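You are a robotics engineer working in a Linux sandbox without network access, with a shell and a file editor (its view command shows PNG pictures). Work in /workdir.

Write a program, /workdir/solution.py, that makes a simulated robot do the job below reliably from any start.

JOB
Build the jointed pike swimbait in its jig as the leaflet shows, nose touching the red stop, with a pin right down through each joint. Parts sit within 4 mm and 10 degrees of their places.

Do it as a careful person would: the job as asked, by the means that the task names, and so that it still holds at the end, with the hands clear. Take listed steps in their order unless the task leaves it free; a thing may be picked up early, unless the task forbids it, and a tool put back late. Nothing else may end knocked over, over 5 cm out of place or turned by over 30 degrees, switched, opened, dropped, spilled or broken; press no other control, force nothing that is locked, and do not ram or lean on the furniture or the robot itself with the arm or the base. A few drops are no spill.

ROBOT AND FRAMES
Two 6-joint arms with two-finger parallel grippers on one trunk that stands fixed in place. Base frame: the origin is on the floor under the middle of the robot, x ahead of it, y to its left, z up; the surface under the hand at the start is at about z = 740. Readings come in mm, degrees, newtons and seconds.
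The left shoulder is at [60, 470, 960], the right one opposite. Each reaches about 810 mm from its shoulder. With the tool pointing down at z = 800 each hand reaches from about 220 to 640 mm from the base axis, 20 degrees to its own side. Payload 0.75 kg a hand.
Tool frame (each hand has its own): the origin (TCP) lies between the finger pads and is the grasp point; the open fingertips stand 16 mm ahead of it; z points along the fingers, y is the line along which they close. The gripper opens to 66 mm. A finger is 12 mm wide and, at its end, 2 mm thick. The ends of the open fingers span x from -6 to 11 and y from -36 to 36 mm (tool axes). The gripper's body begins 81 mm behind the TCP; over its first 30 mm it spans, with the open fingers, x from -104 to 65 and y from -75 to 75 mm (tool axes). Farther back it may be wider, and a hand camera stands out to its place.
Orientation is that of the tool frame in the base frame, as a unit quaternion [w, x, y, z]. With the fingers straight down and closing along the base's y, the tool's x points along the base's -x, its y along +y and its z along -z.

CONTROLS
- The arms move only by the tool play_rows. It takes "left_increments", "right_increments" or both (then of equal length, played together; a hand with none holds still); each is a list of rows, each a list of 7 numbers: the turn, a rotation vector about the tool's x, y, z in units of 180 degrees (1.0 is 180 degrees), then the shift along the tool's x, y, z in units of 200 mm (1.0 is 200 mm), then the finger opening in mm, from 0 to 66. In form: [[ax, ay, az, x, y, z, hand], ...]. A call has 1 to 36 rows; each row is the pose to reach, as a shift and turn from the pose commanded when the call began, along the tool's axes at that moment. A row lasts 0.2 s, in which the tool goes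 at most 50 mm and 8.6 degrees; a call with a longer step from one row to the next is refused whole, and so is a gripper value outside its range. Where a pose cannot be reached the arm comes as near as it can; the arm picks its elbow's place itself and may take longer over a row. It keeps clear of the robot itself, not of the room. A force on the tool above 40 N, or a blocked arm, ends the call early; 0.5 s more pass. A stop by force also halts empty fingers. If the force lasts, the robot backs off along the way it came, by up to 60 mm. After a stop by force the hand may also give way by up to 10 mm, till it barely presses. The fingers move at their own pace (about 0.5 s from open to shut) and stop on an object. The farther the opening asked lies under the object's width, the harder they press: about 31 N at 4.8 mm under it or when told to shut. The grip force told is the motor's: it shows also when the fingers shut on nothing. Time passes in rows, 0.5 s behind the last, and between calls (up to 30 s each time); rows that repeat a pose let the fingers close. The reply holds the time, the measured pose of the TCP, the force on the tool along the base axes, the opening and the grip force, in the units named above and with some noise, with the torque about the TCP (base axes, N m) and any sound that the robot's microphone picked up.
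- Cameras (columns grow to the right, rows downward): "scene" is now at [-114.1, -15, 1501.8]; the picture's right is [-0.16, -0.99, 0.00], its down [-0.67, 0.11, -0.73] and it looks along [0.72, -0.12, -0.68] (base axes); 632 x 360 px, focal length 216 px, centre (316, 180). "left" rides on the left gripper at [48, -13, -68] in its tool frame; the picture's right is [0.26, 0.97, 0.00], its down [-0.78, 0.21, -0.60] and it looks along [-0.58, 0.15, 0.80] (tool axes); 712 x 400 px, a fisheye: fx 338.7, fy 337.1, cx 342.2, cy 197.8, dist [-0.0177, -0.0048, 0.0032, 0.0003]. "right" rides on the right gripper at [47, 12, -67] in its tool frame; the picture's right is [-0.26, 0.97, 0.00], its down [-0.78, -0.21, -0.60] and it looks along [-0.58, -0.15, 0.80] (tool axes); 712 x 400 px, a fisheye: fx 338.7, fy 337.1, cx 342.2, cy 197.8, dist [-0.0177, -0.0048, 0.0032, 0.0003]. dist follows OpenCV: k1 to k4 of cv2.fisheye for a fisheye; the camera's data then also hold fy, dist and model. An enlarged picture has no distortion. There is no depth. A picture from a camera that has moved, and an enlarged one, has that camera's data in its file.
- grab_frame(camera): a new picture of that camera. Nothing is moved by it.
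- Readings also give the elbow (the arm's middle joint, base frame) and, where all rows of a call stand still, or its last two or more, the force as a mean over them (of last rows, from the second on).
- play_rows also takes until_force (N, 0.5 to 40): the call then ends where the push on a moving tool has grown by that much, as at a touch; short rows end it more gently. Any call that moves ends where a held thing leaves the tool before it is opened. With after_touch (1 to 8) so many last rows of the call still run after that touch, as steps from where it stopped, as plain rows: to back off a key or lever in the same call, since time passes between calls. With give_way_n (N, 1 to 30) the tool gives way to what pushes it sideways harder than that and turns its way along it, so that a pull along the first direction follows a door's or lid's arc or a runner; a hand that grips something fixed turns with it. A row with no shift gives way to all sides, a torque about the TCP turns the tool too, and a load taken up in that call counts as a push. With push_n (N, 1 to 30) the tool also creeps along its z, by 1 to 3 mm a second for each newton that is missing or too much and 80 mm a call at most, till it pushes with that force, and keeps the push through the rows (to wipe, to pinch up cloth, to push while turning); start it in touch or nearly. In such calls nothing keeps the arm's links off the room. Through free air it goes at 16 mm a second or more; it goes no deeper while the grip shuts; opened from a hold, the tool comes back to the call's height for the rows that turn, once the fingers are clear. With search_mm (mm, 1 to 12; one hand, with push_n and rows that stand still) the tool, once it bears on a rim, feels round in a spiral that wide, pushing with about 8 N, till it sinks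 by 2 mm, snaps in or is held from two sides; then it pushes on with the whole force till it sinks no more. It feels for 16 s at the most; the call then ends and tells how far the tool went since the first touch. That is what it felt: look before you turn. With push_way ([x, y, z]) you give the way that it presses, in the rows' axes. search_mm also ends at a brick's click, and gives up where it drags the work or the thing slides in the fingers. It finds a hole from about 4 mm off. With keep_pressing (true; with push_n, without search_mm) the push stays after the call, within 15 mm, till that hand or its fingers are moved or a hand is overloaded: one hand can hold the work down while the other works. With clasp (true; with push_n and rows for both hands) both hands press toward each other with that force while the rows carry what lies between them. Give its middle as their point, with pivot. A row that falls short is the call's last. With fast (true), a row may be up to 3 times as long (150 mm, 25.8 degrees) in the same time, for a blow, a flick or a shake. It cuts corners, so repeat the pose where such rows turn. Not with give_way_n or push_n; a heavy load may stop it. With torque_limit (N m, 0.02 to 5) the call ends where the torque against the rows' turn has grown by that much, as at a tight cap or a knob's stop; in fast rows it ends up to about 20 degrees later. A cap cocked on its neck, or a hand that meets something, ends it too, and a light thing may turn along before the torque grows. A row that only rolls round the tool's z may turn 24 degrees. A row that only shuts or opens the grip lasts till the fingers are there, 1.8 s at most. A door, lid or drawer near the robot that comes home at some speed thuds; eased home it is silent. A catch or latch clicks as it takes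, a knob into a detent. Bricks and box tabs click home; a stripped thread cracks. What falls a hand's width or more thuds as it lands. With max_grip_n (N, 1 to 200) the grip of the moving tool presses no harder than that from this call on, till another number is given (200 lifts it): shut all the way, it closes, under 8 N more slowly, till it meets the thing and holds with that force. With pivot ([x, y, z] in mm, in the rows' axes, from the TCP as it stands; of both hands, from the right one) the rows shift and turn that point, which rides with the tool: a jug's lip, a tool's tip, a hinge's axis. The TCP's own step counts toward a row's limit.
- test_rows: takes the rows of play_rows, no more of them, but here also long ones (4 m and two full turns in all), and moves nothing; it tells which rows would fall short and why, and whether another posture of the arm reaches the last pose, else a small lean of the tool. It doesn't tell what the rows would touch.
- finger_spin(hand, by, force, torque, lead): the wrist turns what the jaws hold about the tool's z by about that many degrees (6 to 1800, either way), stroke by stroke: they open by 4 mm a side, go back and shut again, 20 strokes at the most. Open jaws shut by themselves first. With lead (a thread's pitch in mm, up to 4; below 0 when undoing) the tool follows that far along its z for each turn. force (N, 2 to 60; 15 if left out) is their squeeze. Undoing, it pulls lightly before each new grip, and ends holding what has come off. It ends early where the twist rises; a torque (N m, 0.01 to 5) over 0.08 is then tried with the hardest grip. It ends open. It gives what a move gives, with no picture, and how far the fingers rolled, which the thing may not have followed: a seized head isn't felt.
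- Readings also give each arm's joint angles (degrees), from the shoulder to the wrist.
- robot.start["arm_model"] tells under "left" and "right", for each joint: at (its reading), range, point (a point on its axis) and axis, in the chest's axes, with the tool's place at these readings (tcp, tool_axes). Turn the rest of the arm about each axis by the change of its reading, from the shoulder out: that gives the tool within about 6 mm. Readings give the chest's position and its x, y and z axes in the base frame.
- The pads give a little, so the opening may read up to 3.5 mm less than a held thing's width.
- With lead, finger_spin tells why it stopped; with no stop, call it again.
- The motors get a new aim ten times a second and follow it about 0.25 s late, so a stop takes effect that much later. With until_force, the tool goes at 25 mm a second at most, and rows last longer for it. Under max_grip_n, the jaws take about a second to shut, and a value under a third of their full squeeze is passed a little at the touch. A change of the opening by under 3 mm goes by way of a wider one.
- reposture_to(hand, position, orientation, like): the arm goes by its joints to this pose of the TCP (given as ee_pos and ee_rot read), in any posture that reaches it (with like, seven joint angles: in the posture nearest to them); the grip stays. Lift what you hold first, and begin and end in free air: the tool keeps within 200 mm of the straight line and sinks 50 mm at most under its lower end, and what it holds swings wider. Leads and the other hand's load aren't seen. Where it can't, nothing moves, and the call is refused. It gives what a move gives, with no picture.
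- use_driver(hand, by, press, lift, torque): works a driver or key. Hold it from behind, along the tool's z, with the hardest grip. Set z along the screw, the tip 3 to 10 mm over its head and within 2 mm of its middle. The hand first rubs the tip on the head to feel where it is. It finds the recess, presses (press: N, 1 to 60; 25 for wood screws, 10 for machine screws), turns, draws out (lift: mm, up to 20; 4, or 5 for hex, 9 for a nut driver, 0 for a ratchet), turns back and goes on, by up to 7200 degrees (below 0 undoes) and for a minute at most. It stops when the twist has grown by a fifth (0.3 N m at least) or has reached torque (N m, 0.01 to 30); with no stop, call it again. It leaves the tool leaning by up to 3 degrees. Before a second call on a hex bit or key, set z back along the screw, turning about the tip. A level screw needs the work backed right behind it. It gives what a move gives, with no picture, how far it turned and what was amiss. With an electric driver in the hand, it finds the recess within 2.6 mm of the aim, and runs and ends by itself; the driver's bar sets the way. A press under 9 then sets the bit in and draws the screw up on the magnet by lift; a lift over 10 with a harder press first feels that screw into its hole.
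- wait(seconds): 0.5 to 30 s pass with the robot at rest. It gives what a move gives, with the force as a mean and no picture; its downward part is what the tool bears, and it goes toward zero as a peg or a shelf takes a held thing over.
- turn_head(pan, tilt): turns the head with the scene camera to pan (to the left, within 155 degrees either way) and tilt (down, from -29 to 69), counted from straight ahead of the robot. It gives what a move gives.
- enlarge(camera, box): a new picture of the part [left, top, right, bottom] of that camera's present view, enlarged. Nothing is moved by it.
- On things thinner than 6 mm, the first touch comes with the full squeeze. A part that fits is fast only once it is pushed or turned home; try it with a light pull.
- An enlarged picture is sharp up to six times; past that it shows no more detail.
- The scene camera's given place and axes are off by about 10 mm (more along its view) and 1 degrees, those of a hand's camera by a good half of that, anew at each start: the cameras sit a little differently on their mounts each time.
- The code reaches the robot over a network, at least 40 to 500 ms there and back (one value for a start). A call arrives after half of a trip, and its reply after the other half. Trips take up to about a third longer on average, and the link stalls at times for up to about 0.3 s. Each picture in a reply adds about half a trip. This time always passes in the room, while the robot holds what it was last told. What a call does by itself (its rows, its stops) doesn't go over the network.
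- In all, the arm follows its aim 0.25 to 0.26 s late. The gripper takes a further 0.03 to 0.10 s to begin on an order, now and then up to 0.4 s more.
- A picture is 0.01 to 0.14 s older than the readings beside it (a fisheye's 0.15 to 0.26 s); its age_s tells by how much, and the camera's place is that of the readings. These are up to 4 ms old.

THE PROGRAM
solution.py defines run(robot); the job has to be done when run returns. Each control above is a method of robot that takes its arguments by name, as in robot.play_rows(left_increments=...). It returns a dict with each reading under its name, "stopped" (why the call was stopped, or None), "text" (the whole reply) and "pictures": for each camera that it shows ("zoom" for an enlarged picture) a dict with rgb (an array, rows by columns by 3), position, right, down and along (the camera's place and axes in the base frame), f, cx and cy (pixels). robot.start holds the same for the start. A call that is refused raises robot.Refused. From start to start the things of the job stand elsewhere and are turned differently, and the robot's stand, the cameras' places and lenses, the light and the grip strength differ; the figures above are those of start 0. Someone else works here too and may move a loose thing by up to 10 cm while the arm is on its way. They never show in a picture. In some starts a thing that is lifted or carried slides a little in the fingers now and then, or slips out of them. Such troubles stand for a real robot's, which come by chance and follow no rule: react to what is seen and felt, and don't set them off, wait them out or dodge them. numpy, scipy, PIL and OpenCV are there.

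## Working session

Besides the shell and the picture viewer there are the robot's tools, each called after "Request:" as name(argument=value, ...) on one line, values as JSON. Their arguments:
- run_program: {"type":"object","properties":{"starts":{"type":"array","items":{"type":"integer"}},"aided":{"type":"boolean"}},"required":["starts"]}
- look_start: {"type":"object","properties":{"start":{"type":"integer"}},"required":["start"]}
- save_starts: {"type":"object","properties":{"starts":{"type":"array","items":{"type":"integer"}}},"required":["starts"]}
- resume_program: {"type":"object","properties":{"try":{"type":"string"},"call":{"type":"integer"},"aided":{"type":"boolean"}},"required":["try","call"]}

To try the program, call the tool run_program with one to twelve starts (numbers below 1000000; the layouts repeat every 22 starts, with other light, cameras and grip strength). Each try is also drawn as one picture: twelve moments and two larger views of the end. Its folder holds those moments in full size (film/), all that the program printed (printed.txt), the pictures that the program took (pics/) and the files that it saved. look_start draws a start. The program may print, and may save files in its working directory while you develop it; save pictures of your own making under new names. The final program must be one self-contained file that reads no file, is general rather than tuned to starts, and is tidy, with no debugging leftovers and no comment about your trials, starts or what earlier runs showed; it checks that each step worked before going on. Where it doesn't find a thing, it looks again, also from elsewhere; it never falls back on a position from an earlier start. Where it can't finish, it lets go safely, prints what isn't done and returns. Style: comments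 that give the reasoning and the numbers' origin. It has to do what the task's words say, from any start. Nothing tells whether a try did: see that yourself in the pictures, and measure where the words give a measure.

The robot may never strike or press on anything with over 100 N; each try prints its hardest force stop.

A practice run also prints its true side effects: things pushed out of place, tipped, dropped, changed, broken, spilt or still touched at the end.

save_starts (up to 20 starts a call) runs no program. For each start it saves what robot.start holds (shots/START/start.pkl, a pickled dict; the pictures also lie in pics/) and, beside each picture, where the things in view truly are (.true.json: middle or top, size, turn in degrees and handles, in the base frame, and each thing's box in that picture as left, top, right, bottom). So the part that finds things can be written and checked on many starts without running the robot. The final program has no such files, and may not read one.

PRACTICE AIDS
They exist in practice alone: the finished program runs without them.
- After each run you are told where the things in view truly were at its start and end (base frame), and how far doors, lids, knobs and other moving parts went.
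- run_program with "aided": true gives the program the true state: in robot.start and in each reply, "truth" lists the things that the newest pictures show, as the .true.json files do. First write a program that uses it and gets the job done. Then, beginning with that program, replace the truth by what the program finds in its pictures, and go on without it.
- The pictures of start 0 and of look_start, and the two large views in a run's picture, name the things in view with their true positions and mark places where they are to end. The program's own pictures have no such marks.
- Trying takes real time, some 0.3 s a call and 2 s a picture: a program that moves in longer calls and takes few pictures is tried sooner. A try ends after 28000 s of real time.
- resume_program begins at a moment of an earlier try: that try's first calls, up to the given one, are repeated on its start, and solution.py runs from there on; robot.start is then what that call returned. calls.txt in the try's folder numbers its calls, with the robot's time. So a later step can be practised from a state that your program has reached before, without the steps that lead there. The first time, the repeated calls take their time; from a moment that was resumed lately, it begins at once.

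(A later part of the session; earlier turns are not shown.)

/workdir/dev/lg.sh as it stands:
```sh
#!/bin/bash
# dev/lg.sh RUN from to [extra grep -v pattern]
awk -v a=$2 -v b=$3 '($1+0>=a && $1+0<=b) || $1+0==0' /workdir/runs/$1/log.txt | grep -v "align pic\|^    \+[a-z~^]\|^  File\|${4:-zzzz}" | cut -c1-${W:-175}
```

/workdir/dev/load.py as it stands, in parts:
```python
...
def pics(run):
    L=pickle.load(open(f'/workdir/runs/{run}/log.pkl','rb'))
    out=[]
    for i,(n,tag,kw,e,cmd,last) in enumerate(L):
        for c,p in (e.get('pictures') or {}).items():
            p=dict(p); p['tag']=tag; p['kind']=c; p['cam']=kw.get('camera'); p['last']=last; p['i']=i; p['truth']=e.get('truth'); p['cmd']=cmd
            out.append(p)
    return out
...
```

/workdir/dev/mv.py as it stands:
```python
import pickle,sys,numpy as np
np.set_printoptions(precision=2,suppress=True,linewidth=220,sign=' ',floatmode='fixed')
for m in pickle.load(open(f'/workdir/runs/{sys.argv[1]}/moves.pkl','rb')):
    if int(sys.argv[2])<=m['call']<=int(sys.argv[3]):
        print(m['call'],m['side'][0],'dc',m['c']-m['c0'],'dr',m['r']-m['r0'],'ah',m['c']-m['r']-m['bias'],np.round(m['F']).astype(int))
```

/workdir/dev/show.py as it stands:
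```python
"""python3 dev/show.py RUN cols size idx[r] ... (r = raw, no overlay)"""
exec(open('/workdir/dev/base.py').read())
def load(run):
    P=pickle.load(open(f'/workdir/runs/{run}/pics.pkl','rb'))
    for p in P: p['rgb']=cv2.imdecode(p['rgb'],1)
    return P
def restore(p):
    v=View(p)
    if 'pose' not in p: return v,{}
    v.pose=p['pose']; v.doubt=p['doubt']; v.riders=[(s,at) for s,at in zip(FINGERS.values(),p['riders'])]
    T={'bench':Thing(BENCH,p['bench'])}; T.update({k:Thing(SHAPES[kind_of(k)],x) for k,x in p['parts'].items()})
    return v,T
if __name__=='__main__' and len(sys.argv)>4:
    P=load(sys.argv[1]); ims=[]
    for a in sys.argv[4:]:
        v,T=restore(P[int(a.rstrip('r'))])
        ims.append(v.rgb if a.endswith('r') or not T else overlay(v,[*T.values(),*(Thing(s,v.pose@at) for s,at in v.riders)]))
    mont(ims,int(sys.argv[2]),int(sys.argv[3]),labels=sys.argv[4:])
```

```bash
cd /workdir; W=150 dev/lg.sh 021_start0 156 300 "track pin\|settle. \|glide . miss.*g0 $" | grep -v "settle"; python3 dev/show.py 021_start0 4 390 10r 11r 12r 13r 14r 15r
```

```text
 162  281.3    glide r miss [0.5 0.5 2.7] F[0.2 0.  2.2] w25.7 g31  held [133.8   2.6   1.3] r[-0.2  0.1 -0. ]
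 163  282.5 fingers r F[-0.7 -0.9  2.8] w26.5 g5
 164  284.0    glide r miss [-0.5  0.3  2.2] F[-5.7 -6.6  1.6] w26.5 g5  held [127.    2.5   0.8] r[ 0.   0.3 -0.1]
 165  285.6    glide r miss [-0.   0.3  2. ] F[-6.9 -6.7  3.6] w26.5 g6  held [121.6   2.5   0.5] r[ 0.1 -0.  -0.1]
 166  287.1    glide r miss [-1.2  0.4  1.9] F[-8.3 -6.9  4.3] w26.5 g6  held [114.4   2.6   0.4] r[0.2 0.1 0. ]
 167  288.3    glide r miss [1.2 0.4 1.2] F[ -9.3 -10.    4.8] w26.6 g6  held [113.    2.6  -0.3] r[ 0.1 -0.   0.1]
 168  289.7    glide r miss [-0.1  0.4 -0.8] F[-6.7 -7.2  4.5] w26.6 g2  held [111.8   2.5  -2.4] r[-0.3 -0.2 -0.2]
 169  291.1 fingers r F[-2.6 -4.6  1.9] w42.5 g0
 171  292.8 track belly pics [18] 0.50 [112.9   2.9   0. ] r[-0.2 -0.2 -0.1] moved [ 0.7  0.5  0.1 -0.2  0.2 -0.1]
 171  292.8 === CHECKPOINT pin 2
 171  292.8 take pin 2 right grasp 13 tilt 35>35 to [118.6   2.8  52.5] r[-1.5  0.2  0.7]
 173  302.9 travel r [350.7  66.1  84.3] r[-117.4  -98.5  -37. ] miss [-2.3 -2.4 -1.2] q [  41.   37.   82.  -42.   43. -106.] F[-0.2 -0.8  1.4] w65.6
 186  316.1 fingers r F[-0.1 -1.9  0.3] w6.3 g31
 187  317.9    glide r miss [-1.7  0.3  1.4] F[ 0.6  2.  -2.7] w6.3 g30  held [349.6  74.4  47.7] r[ 2.8 -0.2  0.3]
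 188  319.3    glide r miss [ 0.5 -0.4 -0.8] F[ 0.   0.6 -2.7] w6.3 g31  held [351.8  73.7  83.5] r[ 2.8 -0.7  0.1]
 190  329.3 travel r [127.3  -0.1 110.3] r[ -24.9 -143.3   -5.8] miss [0.7 1.5 1.9] q [ 48.  51.  50.  17.  47. 147.] F[-5.7 -5.7 -0.4] w6.3 g31
 192  331.0    glide r miss [ 0.1 -0.6  0.1] F[-6.2 -7.2 -0.3] w6.3 g31  held [118.8   3.5  97.6] r[-1.1  1.1 80.3]
 196  335.0 SIGHT pin 2 [23, 24] tip [ 0.5  2.  14.6] axis [-1.3  1.7] host [63.2  1.2  0.2] r[-0.2 -0.1 -0.2] ['0.88', '0.75']
 197  338.1    glide r miss [-0.   0.5 -3.8] F[ 7.4  6.5 -1.7] w6.3 g31  held [118.4   1.8  89. ] r[-0.7  0.3 80.7]
 199  338.1 SIGHT pin 2 [25, 26] tip [0.  0.3 7. ] axis [-0.5 -0.5] host [63.2  1.3  0.2] r[-0.2 -0.3 -0.2] ['0.90', '0.86']
 203  349.1 land r True 4 miss [-0.2  0.6 -0.6] F[-0.8  0.1  1.4] w6.3 g32
 205  349.1 SIGHT pin 2 [27, 28] tip [-0.4  0.4  2.7] axis [-0.1  1. ] host [63.2  1.3  0.2] r[-0.3 -0.4 -0.3] ['0.92', '0.84']
 206  352.4    push r F[0.3 0.5 1.9] w6.3 g31  held [118.9   4.   77.9] r[-0.8  0.7 80.7]
 208  352.4 SIGHT pin 2 [29, 30] tip [-0.1  0.3 -5.6] axis [0.7 1.3] host [63.1  1.3  0.1] r[-2.2 -0.4  0.2] ['0.90', '0.86']
 209  355.6    glide r miss [ 0.1  0.3 -1.4] F[-5.4 -6.6  1.4] w6.3 g31  held [118.2   4.5  69.6] r[-2.1  1.  80.7]
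 210  356.9    glide r miss [ 0.4 -1.3 -0.4] F[0.7 2.3 1.5] w6.3 g30  held [118.5   2.6  64.5] r[-2.3  1.3 80.8]
 211  358.3    glide r miss [ 0.4 -1.5 -3. ] F[-5.2 -6.4  1. ] w6.3 g31  held [118.5   2.2  56. ] r[-2.7  1.3 80.8]
 212  359.4    glide r miss [-1.   3.3  2.8] F[2.7 0.8 7.3] w6.3 g31  held [117.3   6.7  55.8] r[-1.3  1.3 80.3]
 213  360.7    glide r miss [-0.9  2.4  4.6] F[ 1.5 -0.1  6.5] w6.3 g31  held [117.4   5.7  55.6] r[-1.3  1.2 80.5]
 215  360.7 SIGHT pin 2 [31, 32] tip [ -0.6  -1.8 -25.8] axis [0.  4.2] host [63.1  1.1  0.1] r[-2.8 -0.4  0.8] ['0.88', '0.83']
 216  363.7 fingers r F[-1.3 -2.1  4.1] w23.5 g0
 218  365.4 === CHECKPOINT tail
 218  365.4 take tail left grasp 69 tilt 29>30 to [178.    2.8   0. ] r[0. 0. 0.]
 220  373.5 travel l [-183.8   98.4   68. ] r[ -20.3 -150.3   -5. ] miss [ 3.1 -0.3 -2.1] q [-23.  48.  62.  31.  77.  77.] F[-6.2  3.2  0.2] w66.0 g0
 221  373.5 track tail pics [34] 0.72 [-164.3   93.4  -16. ] r[ -0.2  -0.1 165.4] moved [-0.3 -0.4  1.4  1.3 -0.5  0.8]
 227  380.9 fingers l F[-6.4  2.1  2.1] w22.5 g31
 228  382.6    glide l miss [-2.1 -1.1 -0.6] F[ 6.6 -1.8 -2.5] w22.5 g31  held [-166.8   92.6    5.9] r[  0.7  -0.2 165.7]
 229  383.9    glide l miss [-0.6 -0.6 -0.9] F[ 0.1  0.1 -2.4] w22.5 g31  held [-165.4   92.9   43.6] r[  1.    0.  165.6]
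 232  396.3 travel l [197.4   2.8  82.3] r[-173.9   -0.   -46.6] miss [0.5 1.5 2.6] q [ -43.   60.   36.  -22.   67. -123.] F[-7.4  6.2  0.2] w22.5 g3
 233  396.3 track tail pics [35] 0.72 [180.2   6.2  56.5] r[-1.5  0.4  0.2] moved [-0.1 -0.1 -0.7  0.2  0.8  0.6]
 234  398.9    glide l miss [ 0.8 -0.9 -0.4] F[ 0.9 -0.6  0.8] w22.5 g31  held [178.9   1.8  15.6] r[-0.2 -0.1  0.3]
 235  398.9 track tail pics [36] 0.69 [178.6   0.8  14.9] r[ 0.2 -0.4  0.6] moved [-0.  -0.   0.  -0.2 -0.1  0.2]
 236  400.6    glide l miss [-0.8 -2.1 -1.1] F[-6.2  6.2  1.2] w22.5 g31  held [177.2   0.8   2. ] r[-0.1  0.1 -0. ]
 238  402.8    glide l miss [1.  1.3 3.9] F[-5.   4.4  2.8] w22.5 g31  held [179.1   4.1   2.3] r[ 0.3 -0.3  0.3]
 239  403.9 fingers l F[-5.6  4.   3.8] w23.1 g5
 240  405.5    glide l miss [ 2.7 -0.6  3.4] F[ 7.  -7.5  0.3] w23.0 g5  held [176.2   2.3   1.6] r[ 0.3 -0.7  0. ]
 241  407.2    glide l miss [ 4.4 -2.4  3.4] F[ 5.5 -7.2  2.1] w23.0 g5  held [171.7   0.6   1.8] r[ 0.2 -0.2 -0.2]
 242  409.2    glide l miss [ 1.1 -1.5  3.3] F[ 5.6 -6.7  3.4] w23.1 g6  held [162.3   1.6   1.7] r[ 0.3 -0.2 -0.2]
 243  410.7    glide l miss [1.3 0.1 3.2] F[ 5.7 -7.7  3.5] w23.0 g5  held [157.9   3.1   1.6] r[ 0.2 -0.2 -0.2]
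 244  411.9    glide l miss [0.3 0.2 1.6] F[-1.5 -1.9  7. ] w23.2 g6  held [156.9   2.9  -0. ] r[-0.3 -0.3  0.2]
 245  413.2 fingers l F[-0.3 -1.6  7.6] w39.3 g0
 247  415.1 track tail pics [37] 0.62 [158.    2.8  -0. ] r[-0.3 -0.4  0.2] moved [ 0.1  0.2  0.1 -0.4  0.3  0.2]
 247  415.1 === CHECKPOINT pin 3
 247  415.1 take pin 3 right grasp 15 tilt 25>25 to [163.2   2.9  52.7] r[-0.2 -0.2 -0.1]
 248  420.6 travel r [393.8  71.4  85.8] r[ -40.3 -150.3   -8.9] miss [-1.3 -1.6  0.6] q [ 23.  34.  84.  20.  42. 128.] F[-5.3 -2.5  0.8] w66.1 g0
 259  431.6 fingers r F[0.3 0.8 1. ] w6.3 g31
 260  433.4    glide r miss [2.  0.5 1.4] F[ 1.   0.3 -1.9] w6.3 g31  held [387.7  74.8  47.7] r[-1.1 -2.2 -0.4]
 261  434.7    glide r miss [ 0.5 -0.2  0. ] F[ 0.8  1.3 -1.9] w6.3 g31  held [386.3  74.1  84.3] r[-0.8 -1.7 -0.1]
 263  441.6 travel r [170.3   0.3 112. ] r[ -27.2 -153.1   -5.8] miss [-1.   1.1  1.7] q [ 46.  49.  52.   9.  56. 151.] F[-4.8 -5.9  0.5] w6.3 g32
 265  443.4    glide r miss [-0.4 -2.1 -2.7] F[ 6.1  6.3 -0.3] w6.3 g31  held [162.6   1.   95. ] r[-0.3 -0.5  9.7]
 269  447.2 SIGHT pin 3 [42, 43] tip [-2.2  0.1 10.6] axis [ 3.6 -1.3] host [112.9   2.2   0. ] r[-0.3 -0.2 -0.5] ['0.55', '0.78']
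 270  450.6    glide r miss [1.5 3.2 1.3] F[-5.4 -6.8  0.4] w6.3 g31  held [164.6   5.3  94. ] r[-0.2  0.1  9.5]
 272  450.6 SIGHT pin 3 [44, 45] tip [ 1.5  3.5 11.6] axis [-1.4 -1.2] host [112.9   2.    0.1] r[-0.4 -0.2 -0.5] ['0.54', '0.81']
 276  461.6 land r True 4 miss [-0.2 -0.6  0.1] F[0.9 0.9 2.6] w6.3 g31
 278  461.6 SIGHT pin 3 [46, 47] tip [-0.2 -0.7  3.7] axis [0.1 1.1] host [112.8   1.9   0.1] r[-0.4 -0.2 -0.5] ['0.59', '0.85']
 279  465.2    push r F[-2.3 -2.9  0.8] w6.3 g31  held [164.2   1.7  73. ] r[-1.3  0.1  9.9]
 281  465.2 SIGHT pin 3 [48, 49] tip [  0.6  -0.4 -10.3] axis [0.2 1.2] host [113.    1.9   0. ] r[-0.  -0.2 -0.8] ['0.60', '0.82']
 282  467.9    glide r miss [0.9 1.9 1.7] F[ 7.2  6.6 -1.7] w6.3 g32  held [164.1   3.1  72.4] r[ 0.2 -0.2  9.8]
 283  469.8    glide r miss [ 0.4 -0.5 -0.8] F[-2.8 -4.4  0.6] w6.3 g31  held [163.6   0.7  63.9] r[-0.1 -0.3  9.8]
 284  471.1    glide r miss [-0.3 -0.6  1.4] F[0.8 0.7 1.2] w6.3 g31  held [162.9   0.6  60.1] r[-0.1 -0.3  9.8]
 285  472.7    glide r miss [-0.2 -0.3  1.3] F[ 0.  -0.4  1.8] w6.3 g31  held [163.1   1.   54. ] r[ 0.3 -0.1  9.7]
 286  473.8    glide r miss [-0.6  1.8  0. ] F[-5.7 -7.2  0.6] w6.3 g31  held [162.7   3.   50.7] r[-0.1 -0.1  9.8]
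 288  473.8 Traceback (most recent call last):
<run_path>.Trouble: the part in the right hand isn't where it should be

 288  473.8 === CHECKPOINT end
 288  473.8 real 707 s, 52 pictures
```

View /workdir/pics/m.png

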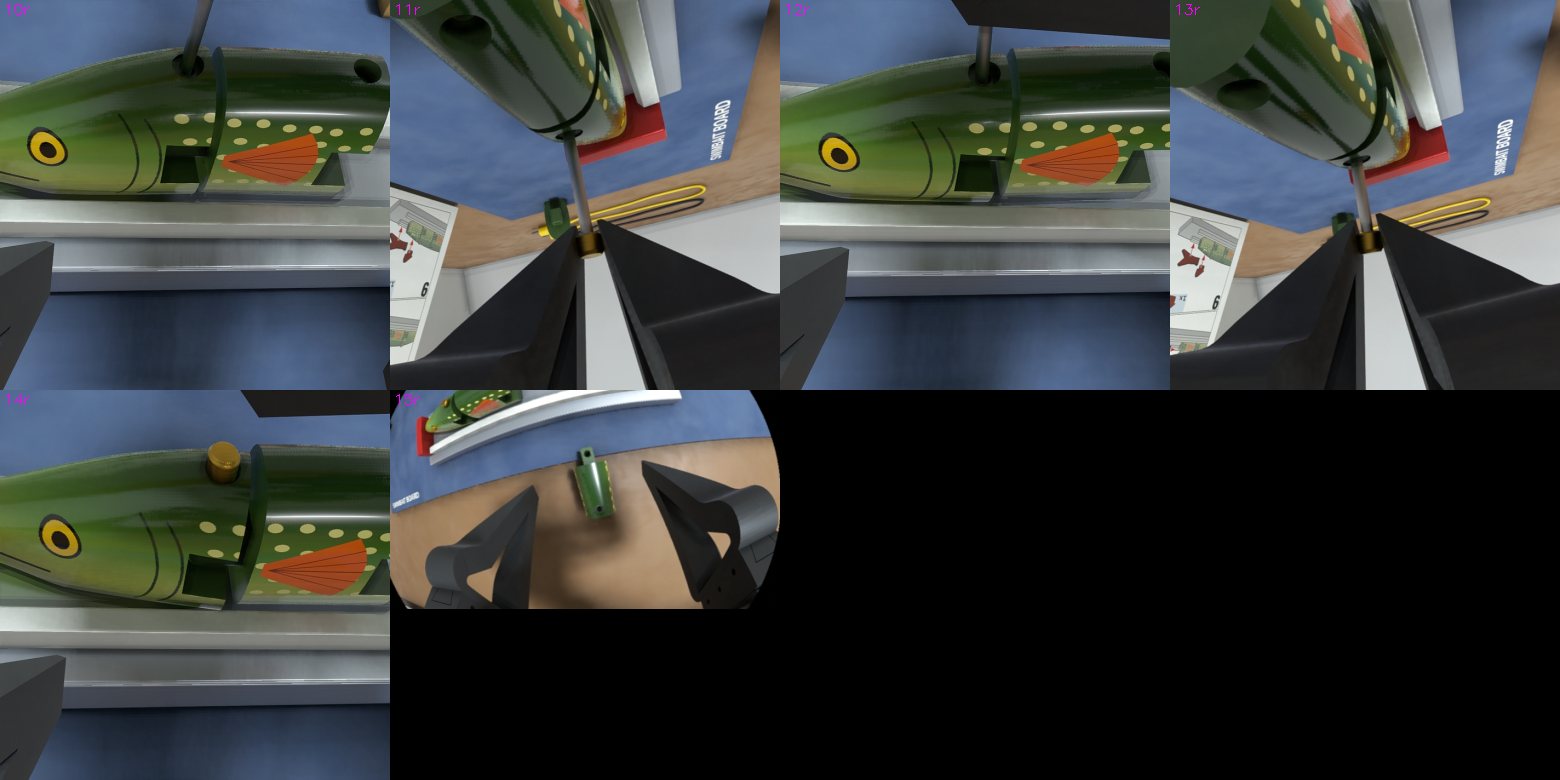

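```bash
cd /workdir && python3 dev/show.py 021_start0 4 390 31r 32r 33r 37r 48 49 50r 51r; grep "28[6-8] " runs/021_start0/log.txt | cut -c1-170
```

```text
 286  473.8    glide r miss [-0.6  1.8  0. ] F[-5.7 -7.2  0.6] w6.3 g31  held [162.7   3.   50.7] r[-0.1 -0.1  9.8]
 287  473.8    align pic 50 reach 6 score 0.58 moved [-0.2 -0.2 -0.2  0.  -0.1  0. ]
 288  473.8    align pic 51 reach 8 score 0.66 moved [-0.5 -0.  -0.2  0.1 -0.   0. ]
 288  473.8 track pin 3 pics [50, 51] 0.44 [159.1   5.1  55.4] r[-5.  -5.9  9.7] moved [ 1.1  1.4  5.1 -6.3  4.5 -0.1]
 288  473.8 Traceback (most recent call last):
 288  473.8 === CHECKPOINT end
 288  473.8 real 707 s, 52 pictures
```

View /workdir/pics/m.png

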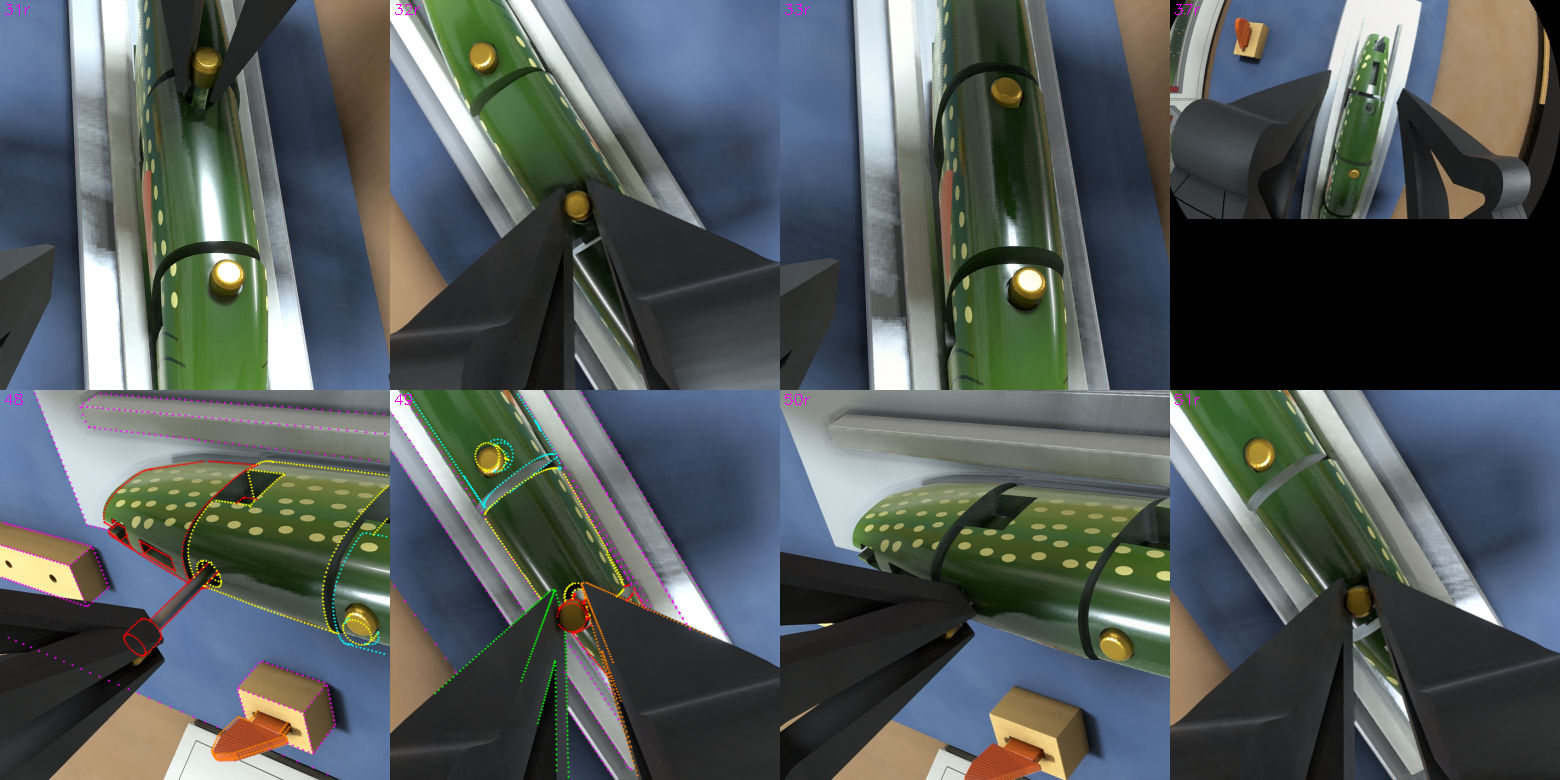

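```bash
cd /workdir && for r in "114 125" "202 213" "275 286"; do python3 dev/mv.py 021_start0 $r | cut -c1-165; done; grep "track pin" runs/021_start0/log.txt | grep "pics \[[0-9]*\]" | cut -c1-150
```

```text
114 r dc [-0.81 -0.01  1.18  1.85 -0.91 -2.56] dr [-0.15  0.14  0.61  1.09 -0.50 -1.58] ah [-0.26  0.95 -0.59 -0.12 -0.17  0.36] [-6 -4  1]
115 r dc [-0.03  0.38  0.08  0.38 -0.35 -0.49] dr [-0.09  0.15  0.48  0.76 -0.57 -0.81] ah [-0.19  1.17 -0.99 -0.50  0.05  0.68] [-4 -4  2]
118 r dc [ 0.00  1.00  0.32  1.09 -1.04 -1.36] dr [-0.19  0.94 -0.11  0.97 -1.12 -1.37] ah [-0.00  1.23 -0.56 -0.38  0.13  0.69] [-1 -1  1]
121 r dc [ 1.26  2.91 -7.02 -7.34  5.17  8.06] dr [ 0.57  3.29 -7.07 -7.13  5.27  7.85] ah [ 0.69  0.85 -0.51 -0.60  0.03  0.90] [-6 -8  1]
122 r dc [ 0.17  0.04  2.16  0.78 -1.30 -1.21] dr [ 0.13 -0.05  0.92  0.94 -1.50 -0.47] ah [ 0.73  0.94  0.72 -0.75  0.22  0.15] [ 4  2  6]
123 r dc [ 0.16  0.34  1.02 -0.73 -0.69 -0.19] dr [ 0.22 -0.27  0.60 -0.39 -0.59 -0.60] ah [ 0.67  1.54  1.14 -1.09  0.12  0.56] [  3   1  10]
124 r dc [-0.70  1.36  0.08  0.95 -0.18 -0.54] dr [-0.12  0.34 -0.20  1.07 -0.41 -0.61] ah [ 0.08  2.56  1.42 -1.22  0.35  0.64] [-4 -3 14]
125 r dc [ 0.01  0.36  0.46 -0.36 -0.11  0.58] dr [ 0.01 -0.04  0.22 -0.43 -0.44  1.07] ah [ 0.08  2.96  1.65 -1.15  0.68  0.15] [-1 -2 15]
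202 r dc [ 0.16  0.04 -0.03 -0.10 -0.05  0.20] dr [ 0.30  0.19 -0.25 -0.04  0.00  0.23] ah [-0.42  0.65  0.68  0.08 -0.26 -0.32] [-1  0  2]
203 r dc [-0.05 -0.05  0.10  0.04 -0.03 -0.08] dr [-0.12  0.10 -0.10  0.07  0.03 -0.15] ah [-0.36  0.50  0.87  0.05 -0.32 -0.25] [-1  0  1]
206 r dc [ 0.00  0.70  0.54  0.32 -1.19 -0.47] dr [-0.16  0.53  0.54  0.35 -1.12 -0.51] ah [-0.20  0.66  0.87  0.02 -0.38 -0.21] [ 0  0  2]
209 r dc [ 0.62  1.75 -3.57 -1.06  2.45  1.55] dr [ 0.04  1.98 -2.91 -0.82  2.33  0.90] ah [ 0.38  0.43  0.22 -0.22 -0.26  0.44] [-5 -7  1]
210 r dc [ 0.00  0.17  1.52  0.74 -1.05 -0.90] dr [ 0.02  0.05  0.88  0.52 -0.70 -0.43] ah [ 0.35  0.55  0.85 -0.00 -0.61 -0.03] [ 1  2  2]
211 r dc [-0.02  0.53  0.11  0.12 -0.84 -0.35] dr [ 0.01  0.85 -0.12  0.17 -0.37 -0.13] ah [ 0.32  0.23  1.08 -0.04 -1.08 -0.25] [-5 -6  1]
212 r dc [-0.01  0.09  0.60  0.15 -1.22 -0.49] dr [-0.10  0.04  0.41  0.06 -1.82 -0.23] ah [ 0.41  0.27  1.27  0.05 -0.48 -0.52] [ 3  1  7]
213 r dc [ 0.21  0.07  0.54 -0.48  0.33  0.79] dr [ 0.04 -0.11  0.23  0.07  0.00 -0.17] ah [ 0.58  0.45  1.58 -0.50 -0.15  0.44] [ 2  0  6]
275 r dc [-0.04  0.18 -0.25  0.01  0.07 -0.03] dr [-0.10  0.61 -0.81  0.02  0.21 -0.07] ah [-0.28  0.53  0.67 -0.14 -0.28  0.21] [ 1  0  0]
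276 r dc [ 0.02 -0.19  0.24 -0.00 -0.05  0.02] dr [ 0.10 -0.40  0.55 -0.03 -0.16  0.09] ah [-0.36  0.75  0.36 -0.12 -0.17  0.14] [ 1  1  3]
279 r dc [ 0.00  0.67  0.79  0.18 -1.44 -0.32] dr [-0.06  0.75  1.14  0.25 -1.61 -0.39] ah [-0.30  0.68  0.01 -0.19 -0.01  0.21] [-2 -3  1]
282 r dc [ 1.06 -1.88  0.87 -1.69 -1.21  1.11] dr [ 0.37 -0.40  0.77 -1.51 -1.21  0.62] ah [ 0.39 -0.80  0.11 -0.37 -0.01  0.71] [ 7  7 -2]
283 r dc [ 0.15  2.07  0.54  0.56 -0.83 -0.59] dr [ 0.16  0.49  0.66  0.22 -0.82 -0.02] ah [ 0.39  0.78 -0.01 -0.03 -0.02  0.13] [-3 -4  1]
284 r dc [-0.00  0.42  0.25  0.10 -0.78 -0.20] dr [ 0.06  0.36  0.05  0.05 -0.43 -0.10] ah [ 0.33  0.83  0.19  0.02 -0.37  0.03] [ 1  1  1]
285 r dc [-0.63  0.51  0.50  0.19 -1.07 -0.37] dr [ 0.00  0.09  1.13  0.09 -1.66 -0.27] ah [-0.30  1.25 -0.44  0.12  0.21 -0.07] [ 0  0  2]
286 r dc [-0.06  0.55 -1.39  0.09  0.54 -0.03] dr [-0.19  0.99 -1.34  0.22  0.71 -0.20] ah [-0.18  0.81 -0.49 -0.01  0.04  0.10] [-6 -7  1]
  94  174.0 track pin 1 pics [1] 0.81 [316.2  76.4  23.6] r[-2.8 -1.4  0.1] moved [ 0.2  0.6  0.1 -1.4  2.8  0.1]
 130  230.3 track pin 1 pics [14] 0.71 [69.2  0.2 46.4] r[-0.7  2.9  1. ] moved [-0.  -0.2  0.3  2.3 -0.3 -0. ]
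 175  302.9 track pin 2 pics [20] 0.74 [351.2  73.7  23.4] r[ 2.6 -1.8  0.1] moved [-0.6  0.5 -0.  -1.8 -2.6  0.1]
 218  365.4 track pin 2 pics [33] 0.60 [117.5   1.9  48.2] r[ 2.5 -2.2  0.9] moved [-0.4  0.1  1.4 -1.7 -5.3  0.1]
 250  420.6 track pin 3 pics [39] 0.74 [385.5  74.2  23.5] r[ 1.8 -3.1  0. ] moved [-0.4  0.7 -0.  -3.1 -1.8  0. ]
```

```bash
cd /workdir && python3 - <<'EOF'
import pickle
P=pickle.load(open('runs/021_start0/pics.pkl','rb'))
for t in P[37]['truth']+P[48]['truth']:
    if 'lead' not in t['name'] and 'plug' not in t['name']: print(t)
EOF
ls runs/021_start0 | head -30; cat shots/0/pics/*scene*.true.json | head -c 900
```

```text
{'name': 'pike head', 'centre': [487.0, 139.0, 790.0], 'size': [74.0, 27.0, 42.0], 'yaw': -90.0, 'tilt': 0, 'foot_top_z': [769.0, 811.0]}
{'name': 'pike chest segment', 'centre': [486.0, 83.0, 791.0], 'size': [62.0, 28.0, 45.0], 'yaw': -90.0, 'tilt': 0, 'foot_top_z': [769.0, 814.0]}
{'name': 'pike belly segment', 'centre': [487.0, 36.0, 791.0], 'size': [57.0, 28.0, 45.0], 'yaw': -90.0, 'tilt': 0, 'foot_top_z': [769.0, 814.0]}
{'name': 'pike tail segment', 'centre': [488.0, -9.0, 790.0], 'size': [56.0, 25.0, 42.0], 'yaw': -90.0, 'tilt': 0, 'foot_top_z': [769.0, 811.0]}
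{'name': 'hinge pin', 'centre': [487.0, 108.0, 794.0], 'size': [8.0, 8.0, 42.0], 'yaw': -11.0, 'tilt': 0, 'foot_top_z': [773.0, 815.0]}
{'name': 'hinge pin', 'centre': [486.0, 59.0, 794.0], 'size': [8.0, 8.0, 42.0], 'yaw': -9.0, 'tilt': 0, 'foot_top_z': [773.0, 815.0]}
{'name': 'hinge pin', 'centre': [559.0, -209.0, 772.0], 'size': [8.0, 8.0, 42.0], 'yaw': -90.0, 'tilt': 4, 'foot_top_z': [751.0, 794.0]}
{'name': 'tail fin', 'centre': [600.0, 72.0, 774.0], 'size': [62.0, 7.0, 44.0], 'yaw': -90.0, 'tilt': 3, 'foot_top_z': [751.0, 798.0]}
{'name': 'dorsal fin', 'centre': [600.0, -22.0, 779.0], 'size': [26.0, 4.0, 36.0], 'yaw': -90.0, 'tilt': 0, 'foot_top_z': [761.0, 797.0]}
{'name': 'swimbait jig', 'centre': [485.0, 48.0, 771.0], 'size': [285.0, 70.0, 40.0], 'yaw': -90.0, 'tilt': 0, 'foot_top_z': [751.0, 791.0]}
{'name': 'swimbait board', 'centre': [530.0, 50.0, 756.0], 'size': [680.0, 240.0, 33.0], 'yaw': -90.0, 'tilt': 0, 'foot_top_z': [740.0, 773.0]}
{'name': 'swimbait leaflet', 'centre': [762.0, 103.0, 873.0], 'size': [420.0, 193.0, 265.0], 'yaw': -90.0, 'tilt': 0, 'foot_top_z': [740.0, 1005.0]}
{'name': 'pike head', 'centre': [487.0, 139.0, 790.0], 'size': [74.0, 27.0, 42.0], 'yaw': -90.0, 'tilt': 0, 'foot_top_z': [769.0, 811.0]}
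{'name': 'pike chest segment', 'centre': [486.0, 83.0, 791.0], 'size': [62.0, 28.0, 45.0], 'yaw': -90.0, 'tilt': 0, 'foot_top_z': [769.0, 814.0]}
{'name': 'pike belly segment', 'centre': [486.0, 36.0, 791.0], 'size': [57.0, 28.0, 45.0], 'yaw': -90.0, 'tilt': 1, 'foot_top_z': [769.0, 814.0]}
{'name': 'pike tail segment', 'centre': [488.0, -9.0, 790.0], 'size': [56.0, 25.0, 42.0], 'yaw': -90.0, 'tilt': 0, 'foot_top_z': [769.0, 811.0]}
{'name': 'hinge pin', 'centre': [487.0, 108.0, 794.0], 'size': [8.0, 8.0, 42.0], 'yaw': -11.0, 'tilt': 0, 'foot_top_z': [773.0, 815.0]}
{'name': 'hinge pin', 'centre': [486.0, 59.0, 794.0], 'size': [8.0, 8.0, 42.0], 'yaw': -9.0, 'tilt': 0, 'foot_top_z': [773.0, 815.0]}
{'name': 'hinge pin', 'centre': [486.0, 13.0, 824.0], 'size': [8.0, 8.0, 42.0], 'yaw': -80.0, 'tilt': 2, 'foot_top_z': [802.0, 845.0]}
{'name': 'tail fin', 'centre': [600.0, 72.0, 774.0], 'size': [62.0, 7.0, 44.0], 'yaw': -90.0, 'tilt': 3, 'foot_top_z': [751.0, 798.0]}
{'name': 'dorsal fin', 'centre': [600.0, -22.0, 779.0], 'size': [26.0, 4.0, 36.0], 'yaw': -90.0, 'tilt': 0, 'foot_top_z': [761.0, 797.0]}
{'name': 'swimbait jig', 'centre': [485.0, 48.0, 771.0], 'size': [285.0, 70.0, 40.0], 'yaw': -90.0, 'tilt': 0, 'foot_top_z': [751.0, 791.0]}
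{'name': 'swimbait board', 'centre': [530.0, 50.0, 756.0], 'size': [680.0, 240.0, 33.0], 'yaw': -90.0, 'tilt': 0, 'foot_top_z': [740.0, 773.0]}
{'name': 'swimbait leaflet', 'centre': [762.0, 103.0, 873.0], 'size': [420.0, 193.0, 265.0], 'yaw': -90.0, 'tilt': 0, 'foot_top_z': [740.0, 1005.0]}
calls.txt
film
film.png
log.txt
moves.pkl
pics
pics.pkl
printed.txt
solution.py
state_130.pkl
state_171.pkl
state_218.pkl
state_247.pkl
state_288.pkl
state_91.pkl
{"time_s": 0.0, "things": [{"name": "pike head", "centre": [379.0, 300.0, 761.0], "size": [74.0, 27.0, 42.0], "yaw": -109.0, "tilt": 0, "foot_top_z": [740.0, 782.0], "box": [210, 244, 231, 254]}, {"name": "pike chest segment", "centre": [467.0, 223.0, 773.0], "size": [62.0, 28.0, 45.0], "yaw": -5.0, "tilt": 0, "foot_top_z": [751.0, 796.0], "box": [236, 215, 246, 232]}, {"name": "pike belly segment", "centre": [389.0, 1.0, 762.0], "size": [57.0, 28.0, 45.0], "yaw": -178.0, "tilt": 0, "foot_top_z": [740.0, 785.0], "box": [293, 228, 301, 244]}, {"name": "pike tail segment", "centre": [585.0, 369.0, 772.0], "size": [56.0, 25.0, 42.0], "yaw": 75.0, "tilt": 0, "foot_top_z": [751.0, 793.0], "box": [203, 206, 215, 212]}, {"name": "hinge pin", "centre": [559.0, -139.0, 772.0], "size": [8.0, 8.0, 42.0], "yaw": -90.0, "tilt": 3, "foot_top_z": [751.0, 794.0]}, {"name": "hinge pin", "centre": [559.0,
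```

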